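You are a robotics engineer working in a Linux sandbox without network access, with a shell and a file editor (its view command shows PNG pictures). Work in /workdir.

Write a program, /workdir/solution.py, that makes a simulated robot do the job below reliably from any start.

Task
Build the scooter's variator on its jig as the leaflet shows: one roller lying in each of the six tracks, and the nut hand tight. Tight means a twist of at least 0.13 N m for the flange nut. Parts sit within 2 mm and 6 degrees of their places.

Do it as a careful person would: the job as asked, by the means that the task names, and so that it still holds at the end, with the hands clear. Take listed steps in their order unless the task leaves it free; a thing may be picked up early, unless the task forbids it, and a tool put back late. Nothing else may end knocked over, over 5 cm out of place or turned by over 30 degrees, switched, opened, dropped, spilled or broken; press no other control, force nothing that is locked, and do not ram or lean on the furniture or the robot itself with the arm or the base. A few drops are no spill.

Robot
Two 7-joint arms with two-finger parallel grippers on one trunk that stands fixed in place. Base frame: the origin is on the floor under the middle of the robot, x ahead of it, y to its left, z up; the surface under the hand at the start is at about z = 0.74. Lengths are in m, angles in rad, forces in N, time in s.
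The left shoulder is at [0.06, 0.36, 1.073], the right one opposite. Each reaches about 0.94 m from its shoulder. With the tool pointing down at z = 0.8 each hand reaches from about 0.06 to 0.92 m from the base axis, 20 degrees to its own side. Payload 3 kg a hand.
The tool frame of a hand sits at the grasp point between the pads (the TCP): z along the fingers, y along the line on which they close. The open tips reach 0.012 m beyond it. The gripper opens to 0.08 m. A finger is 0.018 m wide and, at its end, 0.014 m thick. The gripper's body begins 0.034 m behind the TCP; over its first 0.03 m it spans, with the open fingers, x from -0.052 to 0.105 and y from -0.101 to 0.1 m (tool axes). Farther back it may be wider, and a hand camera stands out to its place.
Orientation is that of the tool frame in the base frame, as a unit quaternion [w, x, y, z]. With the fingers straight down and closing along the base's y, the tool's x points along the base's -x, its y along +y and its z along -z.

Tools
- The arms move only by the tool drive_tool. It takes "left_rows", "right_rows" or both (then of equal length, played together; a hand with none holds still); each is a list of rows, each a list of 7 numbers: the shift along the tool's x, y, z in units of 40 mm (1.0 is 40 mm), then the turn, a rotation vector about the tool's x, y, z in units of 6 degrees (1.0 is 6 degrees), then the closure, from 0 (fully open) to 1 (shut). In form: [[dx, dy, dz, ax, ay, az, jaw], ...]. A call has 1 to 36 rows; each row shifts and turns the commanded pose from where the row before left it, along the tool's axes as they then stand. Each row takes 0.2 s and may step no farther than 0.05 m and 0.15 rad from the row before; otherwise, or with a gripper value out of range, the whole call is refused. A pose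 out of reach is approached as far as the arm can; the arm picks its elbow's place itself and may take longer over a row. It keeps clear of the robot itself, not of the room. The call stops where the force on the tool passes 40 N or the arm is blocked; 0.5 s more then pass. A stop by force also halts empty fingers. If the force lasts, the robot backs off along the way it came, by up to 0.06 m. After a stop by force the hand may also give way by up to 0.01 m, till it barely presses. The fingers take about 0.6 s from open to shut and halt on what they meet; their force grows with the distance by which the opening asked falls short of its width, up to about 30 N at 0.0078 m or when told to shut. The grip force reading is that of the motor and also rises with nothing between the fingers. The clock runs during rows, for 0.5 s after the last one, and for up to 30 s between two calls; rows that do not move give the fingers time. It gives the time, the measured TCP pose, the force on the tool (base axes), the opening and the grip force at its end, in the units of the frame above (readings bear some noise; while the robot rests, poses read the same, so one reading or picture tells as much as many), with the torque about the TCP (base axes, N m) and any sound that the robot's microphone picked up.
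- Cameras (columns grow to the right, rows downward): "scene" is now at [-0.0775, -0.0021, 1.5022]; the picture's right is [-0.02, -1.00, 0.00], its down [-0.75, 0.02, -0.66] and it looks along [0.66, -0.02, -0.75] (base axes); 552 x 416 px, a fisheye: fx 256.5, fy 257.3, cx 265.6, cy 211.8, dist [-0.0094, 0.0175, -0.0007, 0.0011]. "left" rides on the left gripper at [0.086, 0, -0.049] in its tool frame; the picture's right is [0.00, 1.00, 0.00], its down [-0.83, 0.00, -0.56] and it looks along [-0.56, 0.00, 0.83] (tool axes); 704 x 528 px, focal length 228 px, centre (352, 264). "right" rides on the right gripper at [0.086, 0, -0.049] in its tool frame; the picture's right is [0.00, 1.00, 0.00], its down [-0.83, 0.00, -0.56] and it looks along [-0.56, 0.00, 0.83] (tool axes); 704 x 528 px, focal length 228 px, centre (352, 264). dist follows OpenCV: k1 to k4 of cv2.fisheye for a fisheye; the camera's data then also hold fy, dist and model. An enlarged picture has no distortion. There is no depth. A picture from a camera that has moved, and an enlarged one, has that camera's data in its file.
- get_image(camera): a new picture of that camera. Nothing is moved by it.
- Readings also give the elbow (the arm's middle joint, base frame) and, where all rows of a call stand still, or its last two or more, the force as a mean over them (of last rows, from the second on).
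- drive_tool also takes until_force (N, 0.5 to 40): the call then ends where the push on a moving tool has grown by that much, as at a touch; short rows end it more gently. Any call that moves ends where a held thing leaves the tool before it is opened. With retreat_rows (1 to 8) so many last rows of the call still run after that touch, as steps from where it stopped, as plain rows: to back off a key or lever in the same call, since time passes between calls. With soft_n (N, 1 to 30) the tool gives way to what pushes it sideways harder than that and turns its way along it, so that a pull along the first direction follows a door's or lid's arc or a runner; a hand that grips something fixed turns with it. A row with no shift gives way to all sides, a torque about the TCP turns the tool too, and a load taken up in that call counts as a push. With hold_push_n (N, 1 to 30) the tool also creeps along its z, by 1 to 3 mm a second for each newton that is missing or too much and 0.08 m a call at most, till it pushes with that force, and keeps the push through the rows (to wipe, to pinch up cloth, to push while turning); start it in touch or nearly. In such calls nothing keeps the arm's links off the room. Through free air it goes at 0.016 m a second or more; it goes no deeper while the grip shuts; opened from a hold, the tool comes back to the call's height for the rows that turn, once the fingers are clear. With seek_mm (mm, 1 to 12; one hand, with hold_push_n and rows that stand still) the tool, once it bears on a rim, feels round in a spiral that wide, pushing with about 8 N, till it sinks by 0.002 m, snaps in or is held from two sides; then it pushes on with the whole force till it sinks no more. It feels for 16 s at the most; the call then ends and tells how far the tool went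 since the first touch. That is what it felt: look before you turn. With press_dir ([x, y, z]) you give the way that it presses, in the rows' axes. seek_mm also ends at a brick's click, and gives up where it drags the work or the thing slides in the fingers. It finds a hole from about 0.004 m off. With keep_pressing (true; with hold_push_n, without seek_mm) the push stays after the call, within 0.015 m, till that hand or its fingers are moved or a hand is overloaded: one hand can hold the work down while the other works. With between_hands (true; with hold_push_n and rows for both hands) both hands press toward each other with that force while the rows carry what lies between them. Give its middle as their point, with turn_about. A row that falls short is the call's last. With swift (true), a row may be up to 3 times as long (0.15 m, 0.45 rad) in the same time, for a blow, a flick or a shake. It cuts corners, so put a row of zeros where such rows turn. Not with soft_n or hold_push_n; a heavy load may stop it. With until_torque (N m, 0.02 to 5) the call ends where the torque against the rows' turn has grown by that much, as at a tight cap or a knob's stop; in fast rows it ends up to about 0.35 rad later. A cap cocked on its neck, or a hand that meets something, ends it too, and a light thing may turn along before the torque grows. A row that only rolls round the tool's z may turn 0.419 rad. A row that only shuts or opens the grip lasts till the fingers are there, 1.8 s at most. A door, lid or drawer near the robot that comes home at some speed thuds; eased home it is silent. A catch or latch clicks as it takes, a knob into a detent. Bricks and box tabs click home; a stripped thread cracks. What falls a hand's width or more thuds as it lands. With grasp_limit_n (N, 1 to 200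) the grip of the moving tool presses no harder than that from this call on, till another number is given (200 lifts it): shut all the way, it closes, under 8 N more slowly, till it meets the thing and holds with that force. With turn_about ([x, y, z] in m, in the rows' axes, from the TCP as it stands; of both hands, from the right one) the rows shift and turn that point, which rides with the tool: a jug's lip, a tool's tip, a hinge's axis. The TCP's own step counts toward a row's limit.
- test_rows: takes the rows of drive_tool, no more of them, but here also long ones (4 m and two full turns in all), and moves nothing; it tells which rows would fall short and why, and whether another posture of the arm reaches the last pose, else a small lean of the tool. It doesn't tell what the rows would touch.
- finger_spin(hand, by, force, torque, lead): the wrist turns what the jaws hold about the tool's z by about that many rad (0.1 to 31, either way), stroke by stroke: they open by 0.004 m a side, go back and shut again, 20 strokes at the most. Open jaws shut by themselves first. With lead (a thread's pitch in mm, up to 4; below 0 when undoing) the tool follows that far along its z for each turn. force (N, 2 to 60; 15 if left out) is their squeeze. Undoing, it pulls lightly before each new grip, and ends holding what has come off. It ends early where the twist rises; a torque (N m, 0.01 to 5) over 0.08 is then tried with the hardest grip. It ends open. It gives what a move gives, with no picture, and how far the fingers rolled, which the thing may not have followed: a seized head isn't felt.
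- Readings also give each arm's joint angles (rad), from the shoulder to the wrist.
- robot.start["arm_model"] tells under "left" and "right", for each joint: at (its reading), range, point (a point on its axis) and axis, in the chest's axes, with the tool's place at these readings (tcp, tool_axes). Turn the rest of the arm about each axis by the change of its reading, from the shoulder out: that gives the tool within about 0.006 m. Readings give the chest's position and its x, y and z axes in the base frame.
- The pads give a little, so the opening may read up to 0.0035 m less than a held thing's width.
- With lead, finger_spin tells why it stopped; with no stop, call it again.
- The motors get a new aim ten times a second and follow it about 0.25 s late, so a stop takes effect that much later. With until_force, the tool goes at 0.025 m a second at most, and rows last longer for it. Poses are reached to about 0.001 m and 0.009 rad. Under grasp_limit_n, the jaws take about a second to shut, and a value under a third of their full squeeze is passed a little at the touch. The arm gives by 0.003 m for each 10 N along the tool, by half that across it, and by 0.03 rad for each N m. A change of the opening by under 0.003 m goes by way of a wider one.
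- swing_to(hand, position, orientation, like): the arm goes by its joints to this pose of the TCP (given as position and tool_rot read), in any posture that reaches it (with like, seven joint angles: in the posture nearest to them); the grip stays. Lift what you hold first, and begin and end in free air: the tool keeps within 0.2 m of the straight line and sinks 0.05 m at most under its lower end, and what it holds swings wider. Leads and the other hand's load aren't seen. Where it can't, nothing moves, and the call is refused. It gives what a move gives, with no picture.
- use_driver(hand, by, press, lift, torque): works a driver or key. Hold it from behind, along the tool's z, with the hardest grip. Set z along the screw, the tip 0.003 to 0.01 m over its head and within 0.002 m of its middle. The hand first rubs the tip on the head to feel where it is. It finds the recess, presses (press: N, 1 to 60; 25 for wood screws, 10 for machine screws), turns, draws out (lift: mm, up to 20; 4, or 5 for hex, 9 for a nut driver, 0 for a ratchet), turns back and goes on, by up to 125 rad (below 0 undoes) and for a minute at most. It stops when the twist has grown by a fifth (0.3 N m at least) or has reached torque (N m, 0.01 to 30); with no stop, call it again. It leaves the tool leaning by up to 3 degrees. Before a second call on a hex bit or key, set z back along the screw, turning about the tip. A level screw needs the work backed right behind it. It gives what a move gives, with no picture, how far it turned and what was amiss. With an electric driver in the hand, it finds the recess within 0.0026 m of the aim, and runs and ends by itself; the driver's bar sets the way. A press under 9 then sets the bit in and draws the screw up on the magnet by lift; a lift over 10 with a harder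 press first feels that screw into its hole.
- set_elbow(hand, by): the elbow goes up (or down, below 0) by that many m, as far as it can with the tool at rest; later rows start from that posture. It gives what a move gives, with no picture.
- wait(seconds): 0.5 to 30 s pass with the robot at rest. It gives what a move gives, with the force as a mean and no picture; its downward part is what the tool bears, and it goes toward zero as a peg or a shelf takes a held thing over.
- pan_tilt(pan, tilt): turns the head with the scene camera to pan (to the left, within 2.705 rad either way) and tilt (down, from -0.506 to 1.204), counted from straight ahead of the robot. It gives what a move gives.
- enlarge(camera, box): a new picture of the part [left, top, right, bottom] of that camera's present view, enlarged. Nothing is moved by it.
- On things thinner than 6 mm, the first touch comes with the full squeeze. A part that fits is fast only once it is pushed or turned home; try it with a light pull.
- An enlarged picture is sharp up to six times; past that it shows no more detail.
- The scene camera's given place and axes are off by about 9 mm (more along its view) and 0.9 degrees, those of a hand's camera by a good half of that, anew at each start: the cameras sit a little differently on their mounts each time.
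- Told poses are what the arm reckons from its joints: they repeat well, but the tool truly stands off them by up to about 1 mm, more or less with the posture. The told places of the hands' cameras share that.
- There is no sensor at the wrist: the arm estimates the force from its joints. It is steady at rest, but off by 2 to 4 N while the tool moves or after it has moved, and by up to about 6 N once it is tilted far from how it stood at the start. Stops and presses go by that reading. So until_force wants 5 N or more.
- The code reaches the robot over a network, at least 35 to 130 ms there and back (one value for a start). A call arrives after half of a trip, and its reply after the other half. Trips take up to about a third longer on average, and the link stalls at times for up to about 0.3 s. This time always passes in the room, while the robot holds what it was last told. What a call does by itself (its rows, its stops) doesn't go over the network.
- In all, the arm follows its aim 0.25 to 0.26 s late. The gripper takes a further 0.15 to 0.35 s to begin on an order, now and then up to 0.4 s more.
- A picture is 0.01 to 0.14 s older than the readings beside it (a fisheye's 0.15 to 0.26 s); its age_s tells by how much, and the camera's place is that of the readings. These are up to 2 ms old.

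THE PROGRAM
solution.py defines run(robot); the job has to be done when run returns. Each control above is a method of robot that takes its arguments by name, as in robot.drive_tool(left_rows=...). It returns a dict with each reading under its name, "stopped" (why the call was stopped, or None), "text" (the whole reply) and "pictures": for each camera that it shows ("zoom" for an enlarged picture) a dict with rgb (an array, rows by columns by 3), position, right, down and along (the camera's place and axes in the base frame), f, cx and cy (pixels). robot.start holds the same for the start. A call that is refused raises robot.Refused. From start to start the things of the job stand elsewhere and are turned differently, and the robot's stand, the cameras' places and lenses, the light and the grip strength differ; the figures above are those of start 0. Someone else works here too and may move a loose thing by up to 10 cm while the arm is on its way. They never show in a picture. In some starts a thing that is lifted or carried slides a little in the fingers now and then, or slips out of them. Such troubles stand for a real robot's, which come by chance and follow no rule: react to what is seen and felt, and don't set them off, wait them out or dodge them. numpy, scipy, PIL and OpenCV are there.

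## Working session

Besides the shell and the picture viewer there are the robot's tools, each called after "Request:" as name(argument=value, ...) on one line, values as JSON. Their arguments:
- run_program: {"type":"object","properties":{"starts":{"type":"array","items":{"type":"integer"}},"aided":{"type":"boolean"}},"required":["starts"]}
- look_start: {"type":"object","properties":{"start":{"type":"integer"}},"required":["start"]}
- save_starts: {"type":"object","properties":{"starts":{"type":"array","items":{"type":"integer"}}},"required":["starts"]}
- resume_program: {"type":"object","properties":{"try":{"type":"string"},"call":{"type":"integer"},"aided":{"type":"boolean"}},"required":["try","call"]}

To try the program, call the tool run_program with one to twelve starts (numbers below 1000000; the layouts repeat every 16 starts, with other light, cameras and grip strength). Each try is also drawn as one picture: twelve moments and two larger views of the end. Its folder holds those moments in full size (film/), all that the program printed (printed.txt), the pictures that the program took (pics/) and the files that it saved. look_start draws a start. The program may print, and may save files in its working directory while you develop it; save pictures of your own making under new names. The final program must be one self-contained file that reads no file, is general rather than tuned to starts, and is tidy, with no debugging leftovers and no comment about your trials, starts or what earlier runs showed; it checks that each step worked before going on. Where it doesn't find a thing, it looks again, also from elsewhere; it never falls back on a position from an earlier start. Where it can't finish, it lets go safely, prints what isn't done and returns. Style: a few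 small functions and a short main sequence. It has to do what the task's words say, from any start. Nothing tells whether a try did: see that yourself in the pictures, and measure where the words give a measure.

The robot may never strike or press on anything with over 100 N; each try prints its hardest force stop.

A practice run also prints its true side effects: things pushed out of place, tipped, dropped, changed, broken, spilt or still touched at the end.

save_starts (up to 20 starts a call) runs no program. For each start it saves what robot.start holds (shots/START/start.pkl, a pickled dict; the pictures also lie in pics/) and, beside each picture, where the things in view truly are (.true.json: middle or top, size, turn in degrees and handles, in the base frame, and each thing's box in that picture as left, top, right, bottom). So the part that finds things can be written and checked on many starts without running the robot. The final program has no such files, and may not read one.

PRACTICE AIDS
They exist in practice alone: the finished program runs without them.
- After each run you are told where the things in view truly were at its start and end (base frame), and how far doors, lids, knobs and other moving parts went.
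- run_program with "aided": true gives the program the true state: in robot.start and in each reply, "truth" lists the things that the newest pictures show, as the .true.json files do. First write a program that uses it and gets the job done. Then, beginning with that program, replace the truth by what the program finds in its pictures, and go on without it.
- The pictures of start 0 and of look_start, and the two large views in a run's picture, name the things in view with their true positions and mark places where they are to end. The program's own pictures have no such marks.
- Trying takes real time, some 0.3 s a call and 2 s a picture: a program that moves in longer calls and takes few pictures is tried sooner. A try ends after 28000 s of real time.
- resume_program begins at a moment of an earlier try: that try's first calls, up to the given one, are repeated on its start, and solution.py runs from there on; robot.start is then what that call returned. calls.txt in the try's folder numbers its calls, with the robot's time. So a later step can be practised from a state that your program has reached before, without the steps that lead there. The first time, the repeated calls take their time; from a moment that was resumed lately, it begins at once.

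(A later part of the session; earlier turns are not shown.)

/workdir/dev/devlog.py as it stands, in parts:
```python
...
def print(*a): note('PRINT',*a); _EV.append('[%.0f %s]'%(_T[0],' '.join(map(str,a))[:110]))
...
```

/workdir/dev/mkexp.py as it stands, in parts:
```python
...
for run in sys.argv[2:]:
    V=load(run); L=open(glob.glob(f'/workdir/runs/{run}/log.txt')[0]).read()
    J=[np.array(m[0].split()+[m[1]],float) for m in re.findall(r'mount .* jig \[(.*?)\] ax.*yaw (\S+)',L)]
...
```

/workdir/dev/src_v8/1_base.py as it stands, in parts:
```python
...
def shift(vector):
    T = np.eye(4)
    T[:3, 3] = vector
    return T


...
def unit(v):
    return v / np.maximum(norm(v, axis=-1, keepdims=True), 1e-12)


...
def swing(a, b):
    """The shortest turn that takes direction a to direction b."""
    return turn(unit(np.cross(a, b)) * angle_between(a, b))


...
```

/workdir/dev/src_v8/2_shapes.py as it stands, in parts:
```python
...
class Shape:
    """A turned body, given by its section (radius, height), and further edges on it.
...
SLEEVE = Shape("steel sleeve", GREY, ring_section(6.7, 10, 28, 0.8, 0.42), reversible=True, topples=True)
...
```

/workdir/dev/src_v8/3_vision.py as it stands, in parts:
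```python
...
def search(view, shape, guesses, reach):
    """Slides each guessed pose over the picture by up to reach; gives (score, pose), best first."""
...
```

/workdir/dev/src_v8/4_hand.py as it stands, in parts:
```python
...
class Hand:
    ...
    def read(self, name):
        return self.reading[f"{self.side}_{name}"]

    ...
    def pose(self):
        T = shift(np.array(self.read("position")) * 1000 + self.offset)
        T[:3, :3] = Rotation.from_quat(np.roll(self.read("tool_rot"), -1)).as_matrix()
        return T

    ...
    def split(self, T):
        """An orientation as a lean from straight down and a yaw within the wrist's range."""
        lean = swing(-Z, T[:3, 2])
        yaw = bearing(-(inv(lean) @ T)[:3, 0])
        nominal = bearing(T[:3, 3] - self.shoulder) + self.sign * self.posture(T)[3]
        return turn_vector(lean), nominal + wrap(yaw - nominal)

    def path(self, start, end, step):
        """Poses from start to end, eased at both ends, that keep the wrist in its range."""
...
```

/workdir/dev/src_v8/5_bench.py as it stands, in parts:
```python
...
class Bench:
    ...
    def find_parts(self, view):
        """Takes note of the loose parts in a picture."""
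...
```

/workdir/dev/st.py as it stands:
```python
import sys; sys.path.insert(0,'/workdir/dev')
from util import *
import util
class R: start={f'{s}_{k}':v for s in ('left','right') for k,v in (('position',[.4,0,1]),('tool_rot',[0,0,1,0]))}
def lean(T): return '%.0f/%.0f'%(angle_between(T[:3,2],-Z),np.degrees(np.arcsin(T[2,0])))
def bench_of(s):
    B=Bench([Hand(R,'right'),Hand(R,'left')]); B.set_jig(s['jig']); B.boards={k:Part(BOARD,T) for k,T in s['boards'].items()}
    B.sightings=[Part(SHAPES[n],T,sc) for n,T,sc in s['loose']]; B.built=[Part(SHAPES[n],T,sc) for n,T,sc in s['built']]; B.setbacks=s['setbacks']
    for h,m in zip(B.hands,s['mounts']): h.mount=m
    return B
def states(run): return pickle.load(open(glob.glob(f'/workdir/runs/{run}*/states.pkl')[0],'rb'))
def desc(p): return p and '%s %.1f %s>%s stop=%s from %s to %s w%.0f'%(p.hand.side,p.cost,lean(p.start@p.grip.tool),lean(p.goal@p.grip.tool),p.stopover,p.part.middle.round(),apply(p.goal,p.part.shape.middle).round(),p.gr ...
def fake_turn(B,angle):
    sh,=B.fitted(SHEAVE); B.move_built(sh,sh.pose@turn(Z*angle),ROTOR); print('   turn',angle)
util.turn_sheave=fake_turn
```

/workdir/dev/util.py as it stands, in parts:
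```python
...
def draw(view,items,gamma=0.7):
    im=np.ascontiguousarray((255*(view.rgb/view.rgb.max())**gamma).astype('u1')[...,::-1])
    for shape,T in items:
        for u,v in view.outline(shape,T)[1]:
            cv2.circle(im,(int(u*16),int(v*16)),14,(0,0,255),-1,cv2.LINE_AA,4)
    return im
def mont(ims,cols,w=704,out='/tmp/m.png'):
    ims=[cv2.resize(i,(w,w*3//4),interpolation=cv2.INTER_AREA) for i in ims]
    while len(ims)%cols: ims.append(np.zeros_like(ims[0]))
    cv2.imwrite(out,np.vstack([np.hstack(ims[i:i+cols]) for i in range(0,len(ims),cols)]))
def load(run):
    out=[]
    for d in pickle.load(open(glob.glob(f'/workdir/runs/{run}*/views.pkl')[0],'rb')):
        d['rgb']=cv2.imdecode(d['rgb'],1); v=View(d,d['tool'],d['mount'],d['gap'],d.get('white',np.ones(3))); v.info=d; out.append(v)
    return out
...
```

```bash
cd /workdir && for f in runs/042_start141 runs/045_start178 runs/036_start125; do echo "== $f"; grep -n -E "sleeve|SHOVE|PRINT|heard|pick<pick" $f/log.txt | grep -v "fit check_seat" | awk '$2+0<360' | cut -c1-230 | head -50; done
```

```text
== runs/042_start141
80:  82.1 c49   scan 225 cpu 1.47 [('washer', 0.82, 730, 135, 763), ('plate', 0.79, 831, 100, 770), ('nut', 0.79, 776, 200, 759), ('sleeve', 0.6, 660, 146, 750)]
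98:  97.6 c61       l travel<pick<pick 4 [730.8 264.7 809.2] err [ 0.59  0.1  -0.27] 0.2 gap 34.0 F [ 0.8 -1.   0.3] Mz 0.05 st 0.00 q -6 6 41 -9 13 43 m-6  
99:  99.7 c62       l feel<pick<pick 8 [730.2 264.8 772.6] err [-0.01  0.21  0.13] 0.2 gap 34.0 F [ 0.5 -1.4  0.8] Mz 0.29 st 0.00 q -5 6 39 -10 13 47 m-6  
100: 100.9 c63       l set_gap<pick<pick 1 [730.2 264.7 772.9] err [-0.01  0.11  0.43] 0.5 gap 25.2 F [ 0.5 -1.6  0.8] Mz 0.10 st 0.00 q -5 6 38 -9 13 47 m-6  
101: 102.3 c64       l move<pick<pick 4 [730.3 264.7 792.2] err [ 0.09  0.11 -0.27] 0.5 gap 25.2 F [ 0.5 -1.1 -0.9] Mz 0.07 st 0.00 q -5 5 39 -9 13 44 m-6  
118: 125.2 c74       r travel<pick<pick 5 [726.6 -38.8 789.5] err [-0.51 -0.39  0.  ] 0.1 gap 34.0 F [ 0.5 -0.5 -0.3] Mz 0.07 st 0.01 q 15 -40 56 -68 19 58 m-74  
119: 127.4 c75       r feel<pick<pick 8 [728.  -37.5 754.7] err [0.91 0.92 2.2 ] 0.1 gap 34.0 F [-0.9 -0.9  3.6] Mz -0.03 st 0.11 q 14 -41 55 -67 20 62 m-73  
120: 128.6 c76       r set_gap<pick<pick 1 [728.3 -37.1 754.7] err [1.21 1.32 2.2 ] 0.1 gap 24.8 F [-0.1 -1.1  3.9] Mz -0.03 st 0.12 q 14 -41 55 -67 20 62 m-73  
121: 129.9 c77       r move<pick<pick 4 [727.8 -38.4 772.9] err [0.7  0.02 0.4 ] 0.1 gap 24.8 F [0.5 0.4 0.3] Mz -0.20 st 0.05 q 14 -40 56 -67 20 60 m-73  
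148: 170.6 c93   inspect steel sleeve 0.45 [671.72 226.72 750.6 ] ax[-0.09  0.99 -0.06] yaw -85.1 moved [ 1.96 -0.99 -0.07]
150: 170.6 c93   SHOVE 12.71 3.54 [-40.   -69.28   0.  ] lean 0 tip -0
160: 201.6 c101  scan 281.61 cpu 1.99 [('washer', 0.82, 730, 134, 763), ('nut', 0.73, 776, 199, 759), ('plate', 0.71, 831, 99, 770), ('sleeve', 0.44, 648, 208, 750)]
165: 214.2 c105  inspect steel sleeve 0.45 [635.81 214.07 750.89] ax[ 1.    0.   -0.06] yaw -180.0 moved [1.81 5.89 0.07]
166: 214.2 c105  PICK steel sleeve right cost 13.48 w 20 lean 49 tip 49 -> lean 38 tip -38 goal [ 865.16 -110.24  796.  ] ax[0. 0. 1.] yaw 47.1 held [-0.3   0.   12.87] gz 70.0
167: 226.7 c107      r travel<pick<pick 53 [639.8 214.1 793.8] err [-0.51  0.02 -0.02] 0.2 gap 26.8 F [1.9 2.5 2.5] Mz -0.22 st 0.61 q -19 -54 27 -78 61 64 m-71  
168: 228.9 c108      r feel<pick<pick 7 [639.6 213.8 764.6] err [-0.71 -0.28  5.78] 0.2 gap 26.8 F [-1.1  3.1  1. ] Mz -0.54 st 0.64 q -20 -54 26 -77 60 68 m-69 STOP stopped in row 7 (right hand): the force on the tool changed by 
169: 228.9 c108  PRINT Setback: something is in the way of the fingers at the steel sleeve.
178: 244.2 c116  scan 324.04 cpu 1.69 [('washer', 0.82, 730, 134, 763), ('nut', 0.76, 776, 200, 759), ('sleeve', 0.47, 675, 210, 750)]
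183: 254.8 c120  CHECK steel sleeve False missing 1 [] strays []
188: 265.2 c124  inspect steel sleeve 0.45 [672.57 195.68 750.93] ax[-0.13  0.99 -0.07] yaw -82.7 moved [-3.88 -0.49  0.13]
190: 265.2 c124  SHOVE 14.26 3.77 [-56.57 -56.57   0.  ] lean 10 tip 10
200: 296.8 c132  scan 263.21 cpu 2.00 [('washer', 0.83, 730, 134, 763), ('nut', 0.75, 776, 199, 759), ('plate', 0.74, 831, 99, 770), ('sleeve', 0.61, 640, 171, 750)]
205: 311.9 c136  inspect steel sleeve 0.61 [641.67 157.84 749.07] ax[-0.14  0.99  0.  ] yaw 98.3 moved [-0.22  0.54 -0.67]
206: 311.9 c136  PICK steel sleeve right cost 14.15 w 20 lean 30 tip -30 -> lean 60 tip 60 goal [ 865.16 -110.24  796.  ] ax[0. 0. 1.] yaw 152.1 held [-1.26  0.   10.82] gz 70.0
207: 320.1 c137      r travel<pick<pick 36 [642.1 165.2 792.9] err [ 1.51 -0.05  0.07] 0.3 gap 26.8 F [1.  1.3 1.6] Mz 0.17 st 0.21 q 36 -6 33 -67 13 66 m-91  
208: 322.3 c138      r feel<pick<pick 8 [640.9 165.3 757.7] err [ 0.31  0.05 -0.13] 0.3 gap 26.8 F [-0.6  2.   1.7] Mz 0.02 st 0.24 q 35 -7 32 -68 14 70 m-93  
209: 323.4 c139      r set_gap<pick<pick 1 [640.8 165.6 757.8] err [ 0.21  0.35 -0.03] 0.2 gap 19.2 F [-0.1  2.8  0.1] Mz 0.08 st 0.23 q 34 -7 32 -68 15 70 m-92  
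210: 324.8 c140      r move<pick<pick 4 [641.2 165.2 778. ] err [ 0.61 -0.05  0.17] 0.2 gap 19.2 F [-0.6  1.8 -0.3] Mz -0.15 st 0.21 q 35 -6 33 -67 14 67 m-91  
213: 330.0 c142    fit regard 54 steel sleeve 0.83 [ 863.79 -109.42  849.02] ax[-0.  0.  1.] yaw 151.5
214: 330.0 c142    fit regard 54 steel sleeve 0.76 [ 862.62 -108.2   849.24] ax[ 0.04 -0.04  1.  ] yaw 151.7
215: 330.0 c142    fit regard 54 steel sleeve 0.18 [ 867.14 -112.09  847.47] ax[-0.03  0.03  1.  ] yaw 151.7
216: 330.0 c142    fit regard 54 steel sleeve 0.82 [ 863.79 -109.42  849.03] ax[-0.  0.  1.] yaw 151.5
226: 343.2 c148  CHECK steel sleeve True missing 0 [([-0.4, 0.1, 62.8], 1.0)] strays []
233: 354.6 c153      l travel<pick<pick 4 [735.9 361.9 807.4] err [0.66 0.26 0.61] 0.5 gap 33.6 F [ 1.4 -0.1  0.7] Mz 0.07 st 0.00 q 6 -6 40 -30 -6 42 m-34  
234: 356.7 c154      l feel<pick<pick 8 [736.  362.  771.5] err [ 0.75  0.36 -0.29] 0.6 gap 33.6 F [ 0.1 -0.3  0. ] Mz 0.05 st 0.00 q 6 -7 38 -30 -5 47 m-34  
235: 357.9 c155      l set_gap<pick<pick 1 [735.7 362.  771.6] err [ 0.45  0.36 -0.19] 0.6 gap 26.4 F [-0.5 -1.1 -1.1] Mz 0.10 st 0.00 q 6 -7 38 -30 -5 47 m-34  
236: 359.2 c156      l move<pick<pick 4 [736.  362.7 791.6] err [ 0.76  1.06 -0.19] 0.5 gap 26.4 F [-0.3  0.1 -3. ] Mz 0.04 st 0.00 q 6 -7 39 -30 -6 44 m-34  
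876:1029.0 c495      r travel<pick<pick 5 [730.1 135.3 808.4] err [-0.24  0.2  -0.19] 0.1 gap 28.8 F [0.4 2.  1.1] Mz -0.28 st 0.31 q 26 -61 33 -122 21 67 m-134  
877:1030.9 c496      r feel<pick<pick 7 [730.4 134.6 774.4] err [ 0.06 -0.51  0.81] 0.1 gap 28.8 F [0.2 2.5 2.5] Mz -0.30 st 0.43 q 24 -61 32 -121 22 71 m-132  
878:1031.9 c497      r set_gap<pick<pick 1 [730.1 134.7 773.3] err [-0.24 -0.41 -0.29] 0.1 gap 20.4 F [-0.2  3.4  1.8] Mz -0.33 st 0.43 q 24 -61 32 -121 22 71 m-132  
879:1033.3 c498      r move<pick<pick 4 [730.1 134.8 793.7] err [-0.24 -0.31  0.11] 0.1 gap 20.4 F [ 1.7  3.  -0.1] Mz -0.44 st 0.36 q 25 -61 32 -121 21 69 m-133  
903:1061.7 c511      l travel<pick<pick 4 [776.1 199.7 804.3] err [-0.05  0.28  0.14] 0.3 gap 26.0 F [ 0.5 -1.1 -0.2] Mz 0.09 st 0.00 q 9 -10 49 -4 6 53 m-9  
904:1063.8 c512      l feel<pick<pick 8 [776.4 199.8 769.1] err [ 0.23  0.32 -0.06] 0.2 gap 26.0 F [ 0.3 -2.2  0.2] Mz 0.28 st 0.00 q 8 -10 47 -4 6 57 m-9  
905:1065.0 c513      l set_gap<pick<pick 1 [776.5 199.8 769.2] err [0.33 0.32 0.04] 0.2 gap 18.4 F [ 0.3 -2.3  0.5] Mz 0.18 st 0.00 q 8 -10 47 -4 6 57 m-9  
906:1066.4 c514      l move<pick<pick 4 [776.2 199.5 789.1] err [ 0.04  0.05 -0.06] 0.2 gap 18.4 F [ 1.  -1.  -2.1] Mz -0.02 st 0.00 q 8 -10 48 -4 6 54 m-9  
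923:1087.8 c524      r travel<pick<pick 4 [722.9 -31.5 795.4] err [ 0.12 -0.02  0.45] 0.3 gap 26.4 F [-0.6  1.2  1.1] Mz -0.11 st 0.00 q 15 -40 57 -68 19 57 m-74  
924:1090.0 c525      r feel<pick<pick 8 [722.9 -30.3 761. ] err [0.14 1.19 1.05] 0.4 gap 26.4 F [-0.5  1.3 -1.2] Mz -0.03 st 0.05 q 14 -41 55 -67 20 61 m-73  
925:1091.1 c526      r set_gap<pick<pick 1 [722.9 -30.3 760.8] err [0.14 1.19 0.85] 0.4 gap 18.0 F [-0.7  0.5 -1.2] Mz 0.01 st 0.05 q 14 -41 55 -67 20 61 m-73  
926:1092.5 c527      r move<pick<pick 4 [723.1 -30.9 780.6] err [0.33 0.58 0.65] 0.4 gap 18.0 F [ 1.   1.8 -0.6] Mz -0.27 st 0.01 q 15 -40 56 -67 20 59 m-73  
== runs/045_start178
92:  92.6 c59   scan 525 cpu 0.37 [('sheave', 0.82, 720, 380, 755), ('sleeve', 0.62, 597, 410, 754)]
99:  98.1 c62       l travel<pick<pick 6 [613.2 308.3 804.8] err [ 0.1  -0.14  0.21] 0.3 gap 34.3 F [-0.8 -0.5 -0.7] Mz 0.06 st 0.00 q -11 3 56 -11 17 35 m-6  
100: 100.3 c63       l feel<pick<pick 8 [613.5 308.4 769.4] err [ 0.4  -0.02 -0.19] 0.3 gap 34.3 F [-1.4 -0.4  0. ] Mz 0.04 st 0.00 q -10 4 54 -12 16 39 m-7  
101: 101.5 c64       l set_gap<pick<pick 1 [613.6 308.3 769.6] err [ 0.5  -0.12  0.01] 0.3 gap 25.3 F [-0.8 -0.5 -0.1] Mz -0.01 st 0.00 q -10 4 53 -12 16 39 m-7  
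102: 102.8 c65       l move<pick<pick 4 [613.5 308.6 789.9] err [0.4  0.17 0.31] 0.2 gap 25.3 F [-1.5 -0.7 -0.2] Mz -0.15 st 0.00 q -10 4 55 -12 16 37 m-7  
123: 128.3 c75   inspect steel sleeve 0.63 [597.11 409.48 739.61] ax[0. 0. 1.] yaw 2.2 moved [ 0.33 -0.07 -0.28]
124: 128.3 c75   PICK steel sleeve left cost 2.33 w 20 lean 20 tip 20 -> lean 20 tip 20 goal [764.88 -59.62 796.  ] ax[0. 0. 1.] yaw 167.0 held [-0.14  0.   13.39] gz 70.0
125: 130.2 c76       l travel<pick<pick 4 [601.6 408.3 800.8] err [ 0.14 -0.37 -0.46] 0.4 gap 27.1 F [-0.3 -0.6  0. ] Mz 0.05 st 0.00 q -14 3 54 -18 10 34 m-12  
126: 132.2 c77       l feel<pick<pick 7 [601.6 408.3 766.7] err [ 0.16 -0.28  0.44] 0.3 gap 27.1 F [-0.7 -0.1  0. ] Mz -0.03 st 0.00 q -13 3 51 -18 9 38 m-11  
127: 133.3 c78       l set_gap<pick<pick 1 [601.4 408.5 766. ] err [-0.04 -0.08 -0.26] 0.3 gap 19.1 F [0.  0.2 0. ] Mz 0.08 st 0.00 q -13 3 51 -18 9 38 m-11  
128: 134.7 c79       l move<pick<pick 4 [600.9 408.2 786.4] err [-0.55 -0.43  0.14] 0.3 gap 19.1 F [-1.  -0.7 -0.6] Mz -0.07 st 0.00 q -13 3 53 -18 9 36 m-11  
129: 142.0 c80       l travel<carry<slide_on_shaft 38 [752.5 -31.2 886.5] err [-8.06 27.41 11.11] 10.8 gap 0.0 F [-1.4 -0.1  0. ] Mz 0.01 st 0.00 q 19 -29 41 -136 16 51 m-146 STOP RAISED ['heard: thud']
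130: 142.0 c80   PRINT Setback: the steel sleeve has slipped out of the fingers.
136: 152.7 c85   scan 28.41 cpu 0.89 [('sleeve', 0.58, 686, 43, 750)]
141: 164.4 c89   CHECK steel sleeve False missing 1 [] strays []
147: 175.3 c93   inspect steel sleeve 0.53 [671.67  42.71 750.1 ] ax[ 1.   -0.01 -0.05] yaw 179.5 moved [-0.12 -0.36 -0.53]
150: 175.3 c93   SHOVE 8.33 3.88 [-69.28 -40.     0.  ] lean 10 tip 10
158: 201.9 c100  scan 62.21 cpu 0.73 [('sleeve', 0.49, 633, 16, 750)]
163: 205.6 c102  inspect steel sleeve 0.48 [619.07  12.76 748.68] ax[ 0.97  0.26 -0.01] yaw -164.9 moved [ 0.03  0.16 -1.13]
164: 205.6 c102  PICK steel sleeve left cost 16.77 w 20 lean 44 tip 44 -> lean 45 tip -45 goal [764.88 -59.62 796.  ] ax[0. 0. 1.] yaw -88.0 held [ 0.35  0.   12.35] gz 70.0
165: 214.9 c104      l travel<pick<pick 39 [623.6  14.8 792. ] err [-0.4   0.69 -0.12] 0.2 gap 27.6 F [-0.9  0.1  0.6] Mz 0.19 st 0.80 q 3 -91 34 -50 32 40 m-47  
166: 216.9 c105      l feel<pick<pick 7 [623.7  13.7 757.2] err [-0.3  -0.41  0.08] 0.3 gap 27.6 F [-2.   0.5  0.1] Mz 0.10 st 0.84 q 2 -94 34 -47 33 45 m-43  
167: 218.0 c106      l set_gap<pick<pick 1 [623.7  13.7 757.3] err [-0.3  -0.41  0.18] 0.2 gap 18.9 F [-1.6  1.1  0.4] Mz 0.07 st 0.84 q 2 -94 34 -47 33 45 m-43  
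168: 219.4 c107      l move<pick<pick 4 [623.6  13.9 777. ] err [-0.4  -0.21 -0.12] 0.2 gap 18.9 F [-1.3 -0.5 -0.6] Mz 0.00 st 0.82 q 3 -92 34 -49 32 42 m-45  
171: 224.8 c109    fit regard 43 steel sleeve 0.67 [765.23 -59.7  849.84] ax[-0.01 -0.    1.  ] yaw -88.2
172: 224.8 c109    fit regard 43 steel sleeve 0.67 [765.22 -59.64 849.84] ax[-0.01 -0.    1.  ] yaw -88.3
173: 224.8 c109    fit regard 43 steel sleeve 0.67 [765.23 -59.73 849.84] ax[-0.01 -0.    1.  ] yaw -88.2
174: 224.8 c109    fit regard 43 steel sleeve 0.67 [765.23 -59.71 849.84] ax[-0.01 -0.    1.  ] yaw -88.2
184: 235.6 c115  CHECK steel sleeve True missing 0 [([-0.2, 0.2, 63.0], 1.0)] strays []
191: 241.7 c118      l travel<pick<pick 4 [721.5 386.1 810.1] err [-0.33 -0.21 -0.05] 0.3 gap 33.8 F [-1.2  0.1 -0.3] Mz 0.06 st 0.00 q 18 -17 62 -30 -16 48 m-39  
192: 243.7 c119      l feel<pick<pick 7 [719.2 382.3 774.8] err [-0.1  -0.67 -0.6 ] 0.2 gap 33.8 F [-0.6 -0.4  0.3] Mz 0.08 st 0.00 q 17 -18 59 -30 -15 51 m-38  
193: 244.9 c120      l set_gap<pick<pick 1 [719.2 382.5 774.9] err [-0.1  -0.47 -0.5 ] 0.3 gap 26.7 F [-1.2 -0.3  0.1] Mz 0.03 st 0.00 q 17 -18 59 -30 -15 51 m-38  
194: 246.2 c121      l move<pick<pick 4 [720.6 384.  794.4] err [-0.14 -0.88 -0.86] 0.2 gap 26.7 F [-1.2 -0.9 -1. ] Mz -0.10 st 0.00 q 18 -17 61 -30 -16 50 m-38  
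196: 251.0 c122  PRINT Setback: the sliding sheave has slipped out of the fingers.
215: 290.0 c136      l travel<pick<pick 35 [769.   94.4 822.7] err [ 0.76 -1.32  1.38] 0.3 gap 34.3 F [-1.4 -0.1 -0.2] Mz 0.11 st 0.00 q 34 -48 44 -130 -5 57 m-149  
216: 292.2 c137      l feel<pick<pick 8 [769.   95.6 786.1] err [ 0.77 -0.34 -0.22] 0.3 gap 34.3 F [-1.7 -0.5  0. ] Mz 0.09 st 0.00 q 32 -50 41 -129 -3 60 m-148  
217: 293.4 c138      l set_gap<pick<pick 1 [769.1  95.6 786.3] err [ 0.87 -0.34 -0.02] 0.4 gap 26.7 F [-0.9  0.6  1. ] Mz 0.09 st 0.00 q 32 -50 41 -129 -3 60 m-148  
218: 294.7 c139      l move<pick<pick 4 [768.1  95.5 806.3] err [-0.13 -0.31 -0.02] 0.4 gap 26.7 F [-2.3 -1.3 -2.3] Mz -0.03 st 0.00 q 33 -49 43 -129 -4 58 m-149  
243: 329.2 c152      r travel<pick<pick 4 [ 705.3 -227.8  809.6] err [-0.15  0.22  0.47] 0.1 gap 20.0 F [-0.7  0.9  0.1] Mz 0.00 st 0.00 q 10 -10 40 -30 2 40 m-36  
244: 331.4 c153      r feel<pick<pick 8 [ 705.  -228.1  774.3] err [-0.37 -0.16  0.17] 0.1 gap 20.0 F [-1.2  0.3  1.1] Mz 0.23 st 0.00 q 9 -10 37 -29 3 44 m-36  
245: 332.5 c154      r set_gap<pick<pick 1 [ 704.9 -228.   774.3] err [-0.47 -0.06  0.17] 0.1 gap 12.0 F [-0.9  0.4  0.8] Mz 0.20 st 0.00 q 9 -10 37 -29 3 44 m-36  
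246: 333.9 c155      r move<pick<pick 4 [ 705.3 -227.8  794.8] err [-0.12  0.19  0.67] 0.1 gap 12.0 F [ 0.1  0.5 -0.2] Mz -0.13 st 0.00 q 10 -10 38 -30 3 42 m-36  
276: 357.9 c167      r travel<pick<pick 4 [ 624.  -371.8  807.9] err [ 0.8  -0.08 -0.78] 0.3 gap 20.0 F [-0.9 -0.5  1.1] Mz 0.24 st 0.05 q 1 -1 29 0 -2 28 m-1  
277: 359.9 c168      r feel<pick<pick 7 [ 623.3 -371.8  774.4] err [0.1  0.02 0.72] 0.2 gap 20.0 F [-0.1  0.   1. ] Mz 0.14 st 0.21 q 1 -1 25 0 -2 32 m-0  
== runs/036_start125
80:  85.3 c47   scan 225 cpu 1.54 [('washer', 0.82, 730, 134, 763), ('nut', 0.75, 777, 199, 759), ('plate', 0.75, 831, 99, 770), ('sleeve', 0.57, 660, 146, 750)]
98: 101.3 c59       l travel<pick<pick 4 [730.5 264.7 808.9] err [ 0.26  0.1  -0.24] 0.1 gap 34.2 F [-1.3  0.1 -0.5] Mz -0.13 st 0.00 q -33 34 47 -25 m-6  
99: 103.6 c60       l feel<pick<pick 8 [730.2 264.5 772.7] err [-0.03 -0.07  0.56] 0.1 gap 34.2 F [-1.4  0.5  0.6] Mz -0.20 st 0.00 q -30 35 44 -26 m-6  
100: 104.8 c61       l set_gap<pick<pick 1 [730.7 264.7 772.2] err [0.47 0.13 0.06] 0.2 gap 24.8 F [-2.5  0.2  0.8] Mz -0.03 st 0.00 q -30 35 44 -26 m-6  
101: 106.4 c62       l move<pick<pick 4 [729.9 264.6 792.1] err [-0.33  0.01 -0.04] 0.2 gap 24.8 F [-0.6  0.  -1.3] Mz -0.18 st 0.00 q -32 35 45 -26 m-6  
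119: 128.9 c72   SHOVE 17.88 27.63 [16.97 16.97  0.  ] lean 0 tip -0
135: 181.7 c84       r travel<pick<pick 6 [695.3 -20.5 790.3] err [ 0.15 -0.08  0.28] 0.2 gap 34.2 F [ 0.8  1.  -0.4] Mz 0.15 st 0.12 q 26 -59 67 -54 m-61  
136: 183.9 c85       r feel<pick<pick 8 [695.6 -20.1 755. ] err [0.45 0.32 1.98] 0.2 gap 34.2 F [-0.3  0.7  5.2] Mz 0.06 st 0.13 q 24 -60 65 -53 m-60  
137: 185.1 c86       r set_gap<pick<pick 1 [695.4 -19.9 755.1] err [0.25 0.52 2.08] 0.1 gap 24.5 F [-0.1 -0.2  4.7] Mz 0.00 st 0.13 q 24 -60 65 -53 m-60  
138: 186.5 c87       r move<pick<pick 4 [695.  -20.4 774. ] err [-0.15  0.02  0.98] 0.2 gap 24.5 F [1.4 2.  1.4] Mz -0.10 st 0.13 q 25 -59 66 -53 m-61  
161: 218.5 c101  inspect steel sleeve 0.56 [645.96 146.69 748.15] ax[ 1.   -0.05  0.  ] yaw -3.1 moved [-0.42 -0.13 -1.38]
162: 218.5 c101  PICK steel sleeve right cost 14.94 w 20 lean 30 tip -30 -> lean 60 tip 60 goal [ 865.18 -110.7   796.  ] ax[0. 0. 1.] yaw 151.8 held [-1.26  0.   10.82] gz 70.0
163: 226.8 c102      r travel<pick<pick 36 [653.7 146.2 792.2] err [ 0.27 -0.09  0.27] 0.2 gap 27.4 F [0.6 1.5 0.5] Mz -0.09 st 0.44 q 17 -63 37 88 m82  
164: 229.0 c103      r feel<pick<pick 8 [653.6 146.6 756.6] err [ 0.17  0.31 -0.33] 0.2 gap 27.4 F [ 0.5  2.1 -0.3] Mz -0.02 st 0.49 q 15 -64 36 89 m84  
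165: 230.2 c104      r set_gap<pick<pick 1 [653.6 146.5 756.5] err [ 0.17  0.21 -0.43] 0.3 gap 18.7 F [0.5 0.9 0.1] Mz 0.02 st 0.50 q 15 -64 36 90 m85  
166: 231.6 c105      r move<pick<pick 4 [653.5 146.7 777. ] err [0.07 0.41 0.07] 0.3 gap 18.7 F [ 0.   1.5 -1.2] Mz -0.16 st 0.47 q 16 -63 37 89 m83  
169: 238.8 c107    fit regard 43 steel sleeve 0.80 [ 863.87 -110.09  848.26] ax[-0. -0.  1.] yaw 151.8
179: 252.4 c113  CHECK steel sleeve True missing 0 [([-0.5, 0.5, 62.6], 1.0)] strays []
186: 265.6 c117      l travel<pick<pick 14 [735.  361.6 806.3] err [-0.13  0.19 -0.1 ] 0.3 gap 33.5 F [-1.5  0.   0.7] Mz -0.01 st 0.00 q -29 30 45 -52 m-34  
187: 267.6 c118      l feel<pick<pick 7 [735.2 361.5 771.9] err [0.03 0.03 0.5 ] 0.3 gap 33.5 F [-1.9  0.5  0. ] Mz -0.09 st 0.00 q -28 33 43 -53 m-34  
188: 268.8 c119      l set_gap<pick<pick 1 [735.2 361.3 772. ] err [ 0.03 -0.17  0.6 ] 0.3 gap 26.3 F [-2.1  0.  -0.6] Mz -0.11 st 0.00 q -28 33 43 -53 m-34  
189: 270.2 c120      l move<pick<pick 4 [735.  361.2 791.7] err [-0.14 -0.23  0.3 ] 0.3 gap 26.3 F [-1.4  0.1 -4.5] Mz -0.14 st 0.00 q -29 32 44 -53 m-34  
203: 292.3 c129      r travel<pick<pick 4 [710.  -50.1 808. ] err [ 0.58 -0.78 -0.07] 0.2 gap 33.8 F [-0.7  0.2  0.8] Mz 0.07 st 0.00 q 32 -51 68 -50 m-62  
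204: 294.3 c130      r feel<pick<pick 7 [709.8 -49.4 772. ] err [ 0.38 -0.08 -1.07] 0.2 gap 33.8 F [0.6 0.5 1.4] Mz -0.04 st 0.00 q 32 -54 67 -49 m-61  
205: 295.5 c131      r set_gap<pick<pick 1 [709.9 -49.4 772.1] err [ 0.48 -0.08 -0.97] 0.2 gap 26.3 F [0.7 1.6 1.4] Mz -0.08 st 0.00 q 32 -54 66 -49 m-61  
206: 296.9 c132      r move<pick<pick 4 [710.1 -49.8 792.2] err [ 0.68 -0.48 -0.87] 0.2 gap 26.3 F [-1.9  0.7 -1. ] Mz 0.11 st 0.00 q 32 -53 67 -50 m-61  
226: 325.5 c143      r travel<pick<pick 4 [ 762.8 -442.5  809.5] err [ 0.71 -0.01  0.9 ] 0.1 gap 20.5 F [-0.3  0.   1.2] Mz 0.01 st 0.00 q 27 -31 49 -1 m-16  
227: 327.7 c144      r feel<pick<pick 8 [ 763.5 -443.8  774.2] err [1.13 0.03 0.57] 0.1 gap 20.5 F [0.2 1.4 0.4] Mz -0.05 st 0.00 q 25 -32 46 -1 m-16  
228: 328.9 c145      r set_gap<pick<pick 1 [ 763.4 -444.1  773.8] err [ 1.03 -0.27  0.17] 0.1 gap 11.9 F [0.1 1.4 0.8] Mz -0.03 st 0.00 q 25 -32 46 -1 m-16  
229: 330.4 c146      r move<pick<pick 4 [ 763.3 -443.1  794. ] err [ 1.09 -0.03  0.39] 0.1 gap 11.9 F [-1.4  0.7 -1.4] Mz -0.04 st 0.00 q 27 -33 48 -1 m-16  
817:1000.1 c546      r travel<pick<pick 4 [713.5 -86.9 796.6] err [ 0.12 -0.31 -0.21] 0.4 gap 19.8 F [-1.6  0.   0.5] Mz -0.04 st 0.00 q -12 13 46 -14 m-7  
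818:1002.1 c547      r feel<pick<pick 7 [713.4 -86.6 761.5] err [ 0.04 -0.05 -0.31] 0.4 gap 19.8 F [-2.   2.5  0.1] Mz 0.00 st 0.00 q -13 15 44 -15 m-7  
819:1003.3 c548      r set_gap<pick<pick 1 [713.3 -86.6 761.4] err [-0.06 -0.05 -0.41] 0.4 gap 11.9 F [-1.8  1.9 -0.1] Mz -0.04 st 0.00 q -13 15 44 -15 m-7  
820:1004.7 c549      r move<pick<pick 4 [713.3 -86.6 781.2] err [-0.07 -0.02 -0.61] 0.4 gap 11.9 F [-1.4  0.9  0.7] Mz 0.01 st 0.00 q -13 14 45 -14 m-7  
901:1077.7 c601      r travel<pick<pick 4 [668.9 -42.  797.1] err [ 0.05 -0.49  0.28] 0.2 gap 19.4 F [-1.3  1.5 -0.3] Mz 0.05 st 0.00 q -10 11 42 -8 m-2  
902:1079.9 c602      r feel<pick<pick 8 [668.8 -41.6 761.8] err [-0.02 -0.14 -0.02] 0.2 gap 19.4 F [-2.5 -0.1  0.1] Mz 0.17 st 0.00 q -9 11 39 -8 m-2  
903:1081.1 c603      r set_gap<pick<pick 1 [668.7 -41.5 761.8] err [-0.12 -0.04 -0.02] 0.2 gap 11.9 F [-2.8  0.3  0.2] Mz 0.12 st 0.00 q -9 11 39 -8 m-2  
904:1082.5 c604      r move<pick<pick 4 [668.6 -41.5 781.4] err [-0.24 -0.01 -0.42] 0.2 gap 11.9 F [-2.3  1.  -0.6] Mz -0.19 st 0.00 q -9 11 41 -8 m-2  
959:1131.6 c646  PRINT Setback: the roller does not go into its track.
993:1175.9 c661      r travel<pick<pick 4 [ 670.4 -132.3  796.6] err [ 0.33  0.1  -0.4 ] 0.1 gap 19.8 F [-1.8  1.7 -0.1] Mz 0.02 st 0.00 q -34 37 44 -32 m-10  
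994:1177.9 c662      r feel<pick<pick 7 [ 670.2 -131.7  761.3] err [ 0.18  0.6  -0.7 ] 0.1 gap 19.8 F [-2.2  0.2  0.5] Mz 0.14 st 0.00 q -31 38 41 -33 m-11  
995:1178.9 c663      r set_gap<pick<pick 1 [ 669.7 -132.   761.3] err [-0.32  0.3  -0.7 ] 0.1 gap 12.2 F [-1.4  0.5 -0.4] Mz 0.13 st 0.00 q -31 38 41 -33 m-11  
996:1180.3 c664      r move<pick<pick 4 [ 669.8 -132.2  781.8] err [-0.25  0.15 -0.2 ] 0.1 gap 12.2 F [-1.1  1.6  0.3] Mz -0.09 st 0.00 q -32 37 42 -32 m-10  
1051:1227.9 c706  PRINT Setback: the roller does not go into its track.
1083:1260.4 c719      r travel<pick<pick 4 [668.  -41.3 797.3] err [-0.88 -0.02  0.19] 0.3 gap 19.8 F [-0.9  1.2 -0.7] Mz 0.06 st 0.00 q -32 34 47 -22 m-3  
1084:1262.6 c720      r feel<pick<pick 8 [667.7 -41.1 761.5] err [-1.21  0.23 -0.61] 0.3 gap 19.8 F [-0.9  0.3 -1.2] Mz -0.03 st 0.00 q -30 35 45 -22 m-3  
1085:1263.8 c721      r set_gap<pick<pick 1 [668.8 -41.3 761.9] err [-0.11  0.03 -0.21] 0.3 gap 11.9 F [-0.6  0.6  0.5] Mz -0.16 st 0.00 q -29 35 44 -23 m-3  
1086:1265.2 c722      r move<pick<pick 4 [668.5 -40.9 782. ] err [-0.39  0.4  -0.11] 0.4 gap 11.9 F [-1.6  0.1 -0.6] Mz -0.10 st 0.00 q -30 34 46 -22 m-3  
1141:1313.2 c764  PRINT Setback: the roller does not go into its track.
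1175:1357.3 c779      r travel<pick<pick 4 [ 684.5 -100.9  797.4] err [-0.32 -0.47  0.21] 0.3 gap 19.8 F [-2.2  1.9 -0.4] Mz -0.03 st 0.00 q -125 -59 58 22 m-9  
```

```bash
cd /workdir && cat dev/show.py dev/util.py; grep -h -E "inspect steel sleeve" runs/0[34]*/log.txt | awk '{print}' | grep -v "ax\[ *-\?0\.[0-9]* *-\?0\.[0-9]* *1\. *\]" | wc -l; grep -E "inspect steel sleeve" runs/0[34]*/log.txt | grep -v "1\. *\] yaw" | cut -c1-200
```

```text
import sys; sys.path.insert(0,'/workdir/dev')
from util import *
names=SHAPES
run=sys.argv[1]; V=load(run); ims=[]
for a in sys.argv[2:]:
    plain=a.endswith('p'); v=V[int(a.rstrip('p'))]; best={}
    for n,s,T in v.info['fits']:
        if s>best.get(n,(0,))[0]: best[n]=(s,T)
    im=draw(v,[] if plain else [(names[n],T) for n,(s,T) in best.items()])
    cv2.putText(im,a+' '+v.info['by']+' '+' '.join('%s %.2f'%(n[-6:],s) for n,(s,T) in best.items()),(5,22),0,.7,(0,255,255),2); ims.append(im)
n=len(ims); mont(ims,1 if n==1 else 2 if n<=4 else 3 if n<=9 else 4,704 if n<=4 else 520 if n<=9 else 400)
import glob, pickle, time, sys
SRC=''.join(open(f).read() for f in sorted(glob.glob('/workdir/src/[1-8]_*.py')))
exec(compile(SRC,'src','exec'))
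SHAPES={x.name:x for x in list(ORDER)+[JIG,BOARD]}
np.set_printoptions(precision=2,suppress=True,linewidth=170)
def toolpose(pic,r,h,mode='b'):
    C=np.eye(4); C[:3,:3]=Rotation.from_matrix(np.array([pic['right'],pic['down'],pic['along']]).T).as_matrix(); C[:3,3]=np.array(pic['position'])*1000
    T=C@inv(LENS)
    return T if mode=='a' else placed(T,np.array(r[h+'_position'])*1000)
def draw(view,items,gamma=0.7):
    im=np.ascontiguousarray((255*(view.rgb/view.rgb.max())**gamma).astype('u1')[...,::-1])
    for shape,T in items:
        for u,v in view.outline(shape,T)[1]:
            cv2.circle(im,(int(u*16),int(v*16)),14,(0,0,255),-1,cv2.LINE_AA,4)
    return im
def mont(ims,cols,w=704,out='/tmp/m.png'):
    ims=[cv2.resize(i,(w,w*3//4),interpolation=cv2.INTER_AREA) for i in ims]
    while len(ims)%cols: ims.append(np.zeros_like(ims[0]))
    cv2.imwrite(out,np.vstack([np.hstack(ims[i:i+cols]) for i in range(0,len(ims),cols)]))
def load(run):
    out=[]
    for d in pickle.load(open(glob.glob(f'/workdir/runs/{run}*/views.pkl')[0],'rb')):
        d['rgb']=cv2.imdecode(d['rgb'],1); v=View(d,d['tool'],d['mount'],d['gap'],d.get('white',np.ones(3))); v.info=d; out.append(v)
    return out
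def runof(s): return glob.glob(f'/workdir/runs/01[56]_start{s%16+16}')[0].split('/')[-1]
def tiles(s):
    V=load(runof(s)); J=V[0].info['jigs']
    out=[v for v in V if abs(v.info['point'][2]-740)<3 and not np.allclose(v.info['mount'],LENS) and any(abs(v.info['point'][0]-J[v.info['side']][0,3]-x)<6 for x in (-145,35,-75))]
    for side in J:
        cal=[v for v in V if v.info['side']==side and abs(v.info['point'][2]-760)<3][-1]; mine=[v for v in out if v.info['side']==side]
        cal.camera=cal.tool@mine[0].info['mount']; cal.eye=cal.camera[:3,3]
        w=np.percentile(cal.colours(apply(J[side],LABEL)),75,axis=0)
        for v in mine: v.white=w
    return out,J
11
runs/036_start125/log.txt: 218.5 c101  inspect steel sleeve 0.56 [645.96 146.69 748.15] ax[ 1.   -0.05  0.  ] yaw -3.1 moved [-0.42 -0.13 -1.38]
runs/042_start141/log.txt: 170.6 c93   inspect steel sleeve 0.45 [671.72 226.72 750.6 ] ax[-0.09  0.99 -0.06] yaw -85.1 moved [ 1.96 -0.99 -0.07]
runs/042_start141/log.txt: 214.2 c105  inspect steel sleeve 0.45 [635.81 214.07 750.89] ax[ 1.    0.   -0.06] yaw -180.0 moved [1.81 5.89 0.07]
runs/042_start141/log.txt: 265.2 c124  inspect steel sleeve 0.45 [672.57 195.68 750.93] ax[-0.13  0.99 -0.07] yaw -82.7 moved [-3.88 -0.49  0.13]
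runs/042_start141/log.txt: 311.9 c136  inspect steel sleeve 0.61 [641.67 157.84 749.07] ax[-0.14  0.99  0.  ] yaw 98.3 moved [-0.22  0.54 -0.67]
runs/042_start157/log.txt: 157.3 c87   inspect steel sleeve 0.44 [635.43 139.63 750.13] ax[ 1.   -0.   -0.01] yaw 179.9 moved [-10.46  -6.7    0.43]
runs/042_start157/log.txt: 202.1 c105  inspect steel sleeve 0.44 [634.82 130.56 750.01] ax[ 1.   -0.    0.01] yaw -0.1 moved [-6.34 -4.58  0.07]
runs/045_start173/log.txt: 208.9 c105  inspect steel sleeve 0.48 [645.24 146.71 748.16] ax[ 1.   -0.05  0.01] yaw -2.8 moved [-0.6  -0.73 -1.6 ]
runs/045_start173/log.txt: 252.3 c126  inspect steel sleeve 0.51 [679.31 170.86 748.86] ax[-0.39  0.92  0.06] yaw 112.8 moved [ 0.18 -1.34 -0.09]
runs/045_start178/log.txt: 175.3 c93   inspect steel sleeve 0.53 [671.67  42.71 750.1 ] ax[ 1.   -0.01 -0.05] yaw 179.5 moved [-0.12 -0.36 -0.53]
runs/045_start178/log.txt: 205.6 c102  inspect steel sleeve 0.48 [619.07  12.76 748.68] ax[ 0.97  0.26 -0.01] yaw -164.9 moved [ 0.03  0.16 -1.13]
```

```bash
cd /workdir && export OMP_NUM_THREADS=1 && cat > /tmp/sl.py <<'EOF'
import sys,re; sys.path.insert(0,'/workdir/dev')
from util import *
from st import *
cases=[]
for run in ['036_start125','042_start141','042_start157','045_start173','045_start178']:
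    L=open(f'/workdir/runs/{run}/log.txt').read().split('\n'); V=load(run)
    for i,l in enumerate(L):
        m=re.search(r'inspect steel sleeve (\S+) \[(.*?)\] ax\[(.*?)\]',l)
        if m:
            ax=np.array(m[3].split(),float); p=np.array(m[2].split(),float)
            if abs(ax[2])>0.5: continue
            ks=[]
            for j in (i-2,i-1):
                mm=re.search(r'look (\d+) \w+ inspect',L[j])
                if mm: ks.append(int(mm[1]))
            cases.append((run,ks,float(m[1]),shift(p)@swing(Z,unit(ax))))
            print(run,ks,m[1],p,ax)
pickle.dump(cases,open('/tmp/slcases.pkl','wb'))
ims=[]
for run,ks,s,T in cases:
    v=load(run)[ks[0]]
    im=draw(v,[(SLEEVE,T)]); cv2.putText(im,f'{run} {ks} {s}',(5,22),0,.8,(0,255,255),2); ims.append(im)
mont(ims,4,420)
EOF
python3 /tmp/sl.py
```

```text
036_start125 [42] 0.56 [645.96 146.69 748.15] [ 1.   -0.05  0.  ]
042_start141 [39, 40] 0.45 [671.72 226.72 750.6 ] [-0.09  0.99 -0.06]
042_start141 [44] 0.45 [635.81 214.07 750.89] [ 1.    0.   -0.06]
042_start141 [49] 0.45 [672.57 195.68 750.93] [-0.13  0.99 -0.07]
042_start141 [53] 0.61 [641.67 157.84 749.07] [-0.14  0.99  0.  ]
042_start157 [37] 0.44 [635.43 139.63 750.13] [ 1.   -0.   -0.01]
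042_start157 [42] 0.44 [634.82 130.56 750.01] [ 1.   -0.    0.01]
045_start173 [41] 0.48 [645.24 146.71 748.16] [ 1.   -0.05  0.01]
045_start173 [46, 47] 0.51 [679.31 170.86 748.86] [-0.39  0.92  0.06]
045_start178 [39] 0.53 [671.67  42.71 750.1 ] [ 1.   -0.01 -0.05]
045_start178 [42] 0.48 [619.07  12.76 748.68] [ 0.97  0.26 -0.01]
```

View /tmp/m.png

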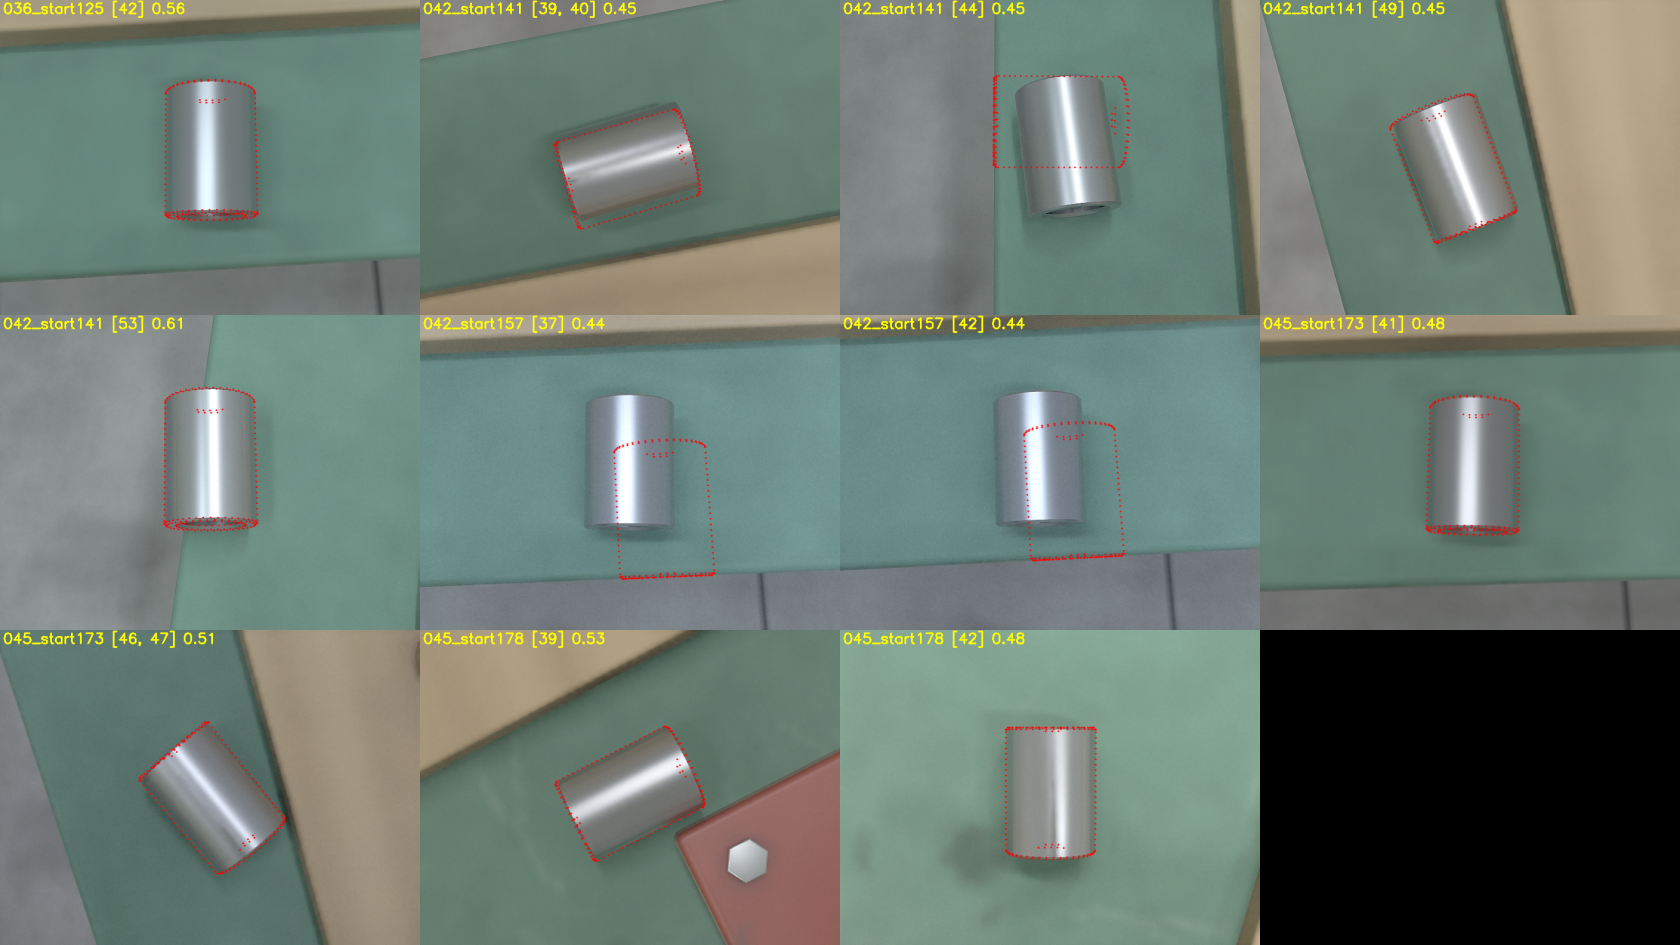

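```bash
cd /workdir && export OMP_NUM_THREADS=1 && nproc && cat > /tmp/sl2.py <<'EOF'
import sys,re; sys.path.insert(0,'/workdir/dev')
from util import *
from st import *
import util
cases=pickle.load(open('/tmp/slcases.pkl','rb'))
old_edges=Shape.edges
def edges(self,eye):
    points,directions=old_edges(self,eye)
    if self is SLEEVE:
        flat=np.abs(unit(eye-points)[:,2])<float(sys.argv[1])
        keep=~flat|(np.hypot(*points[:,:2].T)>self.radius-0.1)
        return points[keep],directions[keep]
    return points,directions
Shape.edges=edges
ims=[]
for run,ks,s,T in cases:
    v=load(run)[ks[0]]
    B=bench_of(states(run)[2]); B.sightings=[]; B.built=[]
    B.find_parts(v)
    ps=[p for p in B.loose]
    print(run,ks,s,[(p.shape.name,round(p.score,2),p.middle.round(1),p.pose[:3,2].round(2)) for p in B.sightings])
    v.screens=[]
    im=draw(v,[(p.shape,p.pose) for p in ps]); cv2.putText(im,f'{run} {ks} {[round(float(p.score),2) for p in ps]}',(5,22),0,.8,(0,255,255),2); ims.append(im)
mont(ims,4,420)
EOF
python3 /tmp/sl2.py 0.3
```

```text
1Traceback (most recent call last):
  File "/tmp/sl2.py", line 18, in <module>
    B=bench_of(states(run)[2]); B.sightings=[]; B.built=[]
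               ~~~~~~^^^^^
  File "/workdir/dev/st.py", line 11, in states
    def states(run): return pickle.load(open(glob.glob(f'/workdir/runs/{run}*/states.pkl')[0],'rb'))
                                             ~~~~~~~~~~~~~~~~~~~~~~~~~~~~~~~~~~~~~~~~~~~~~^^^
IndexError: list index out of range
```

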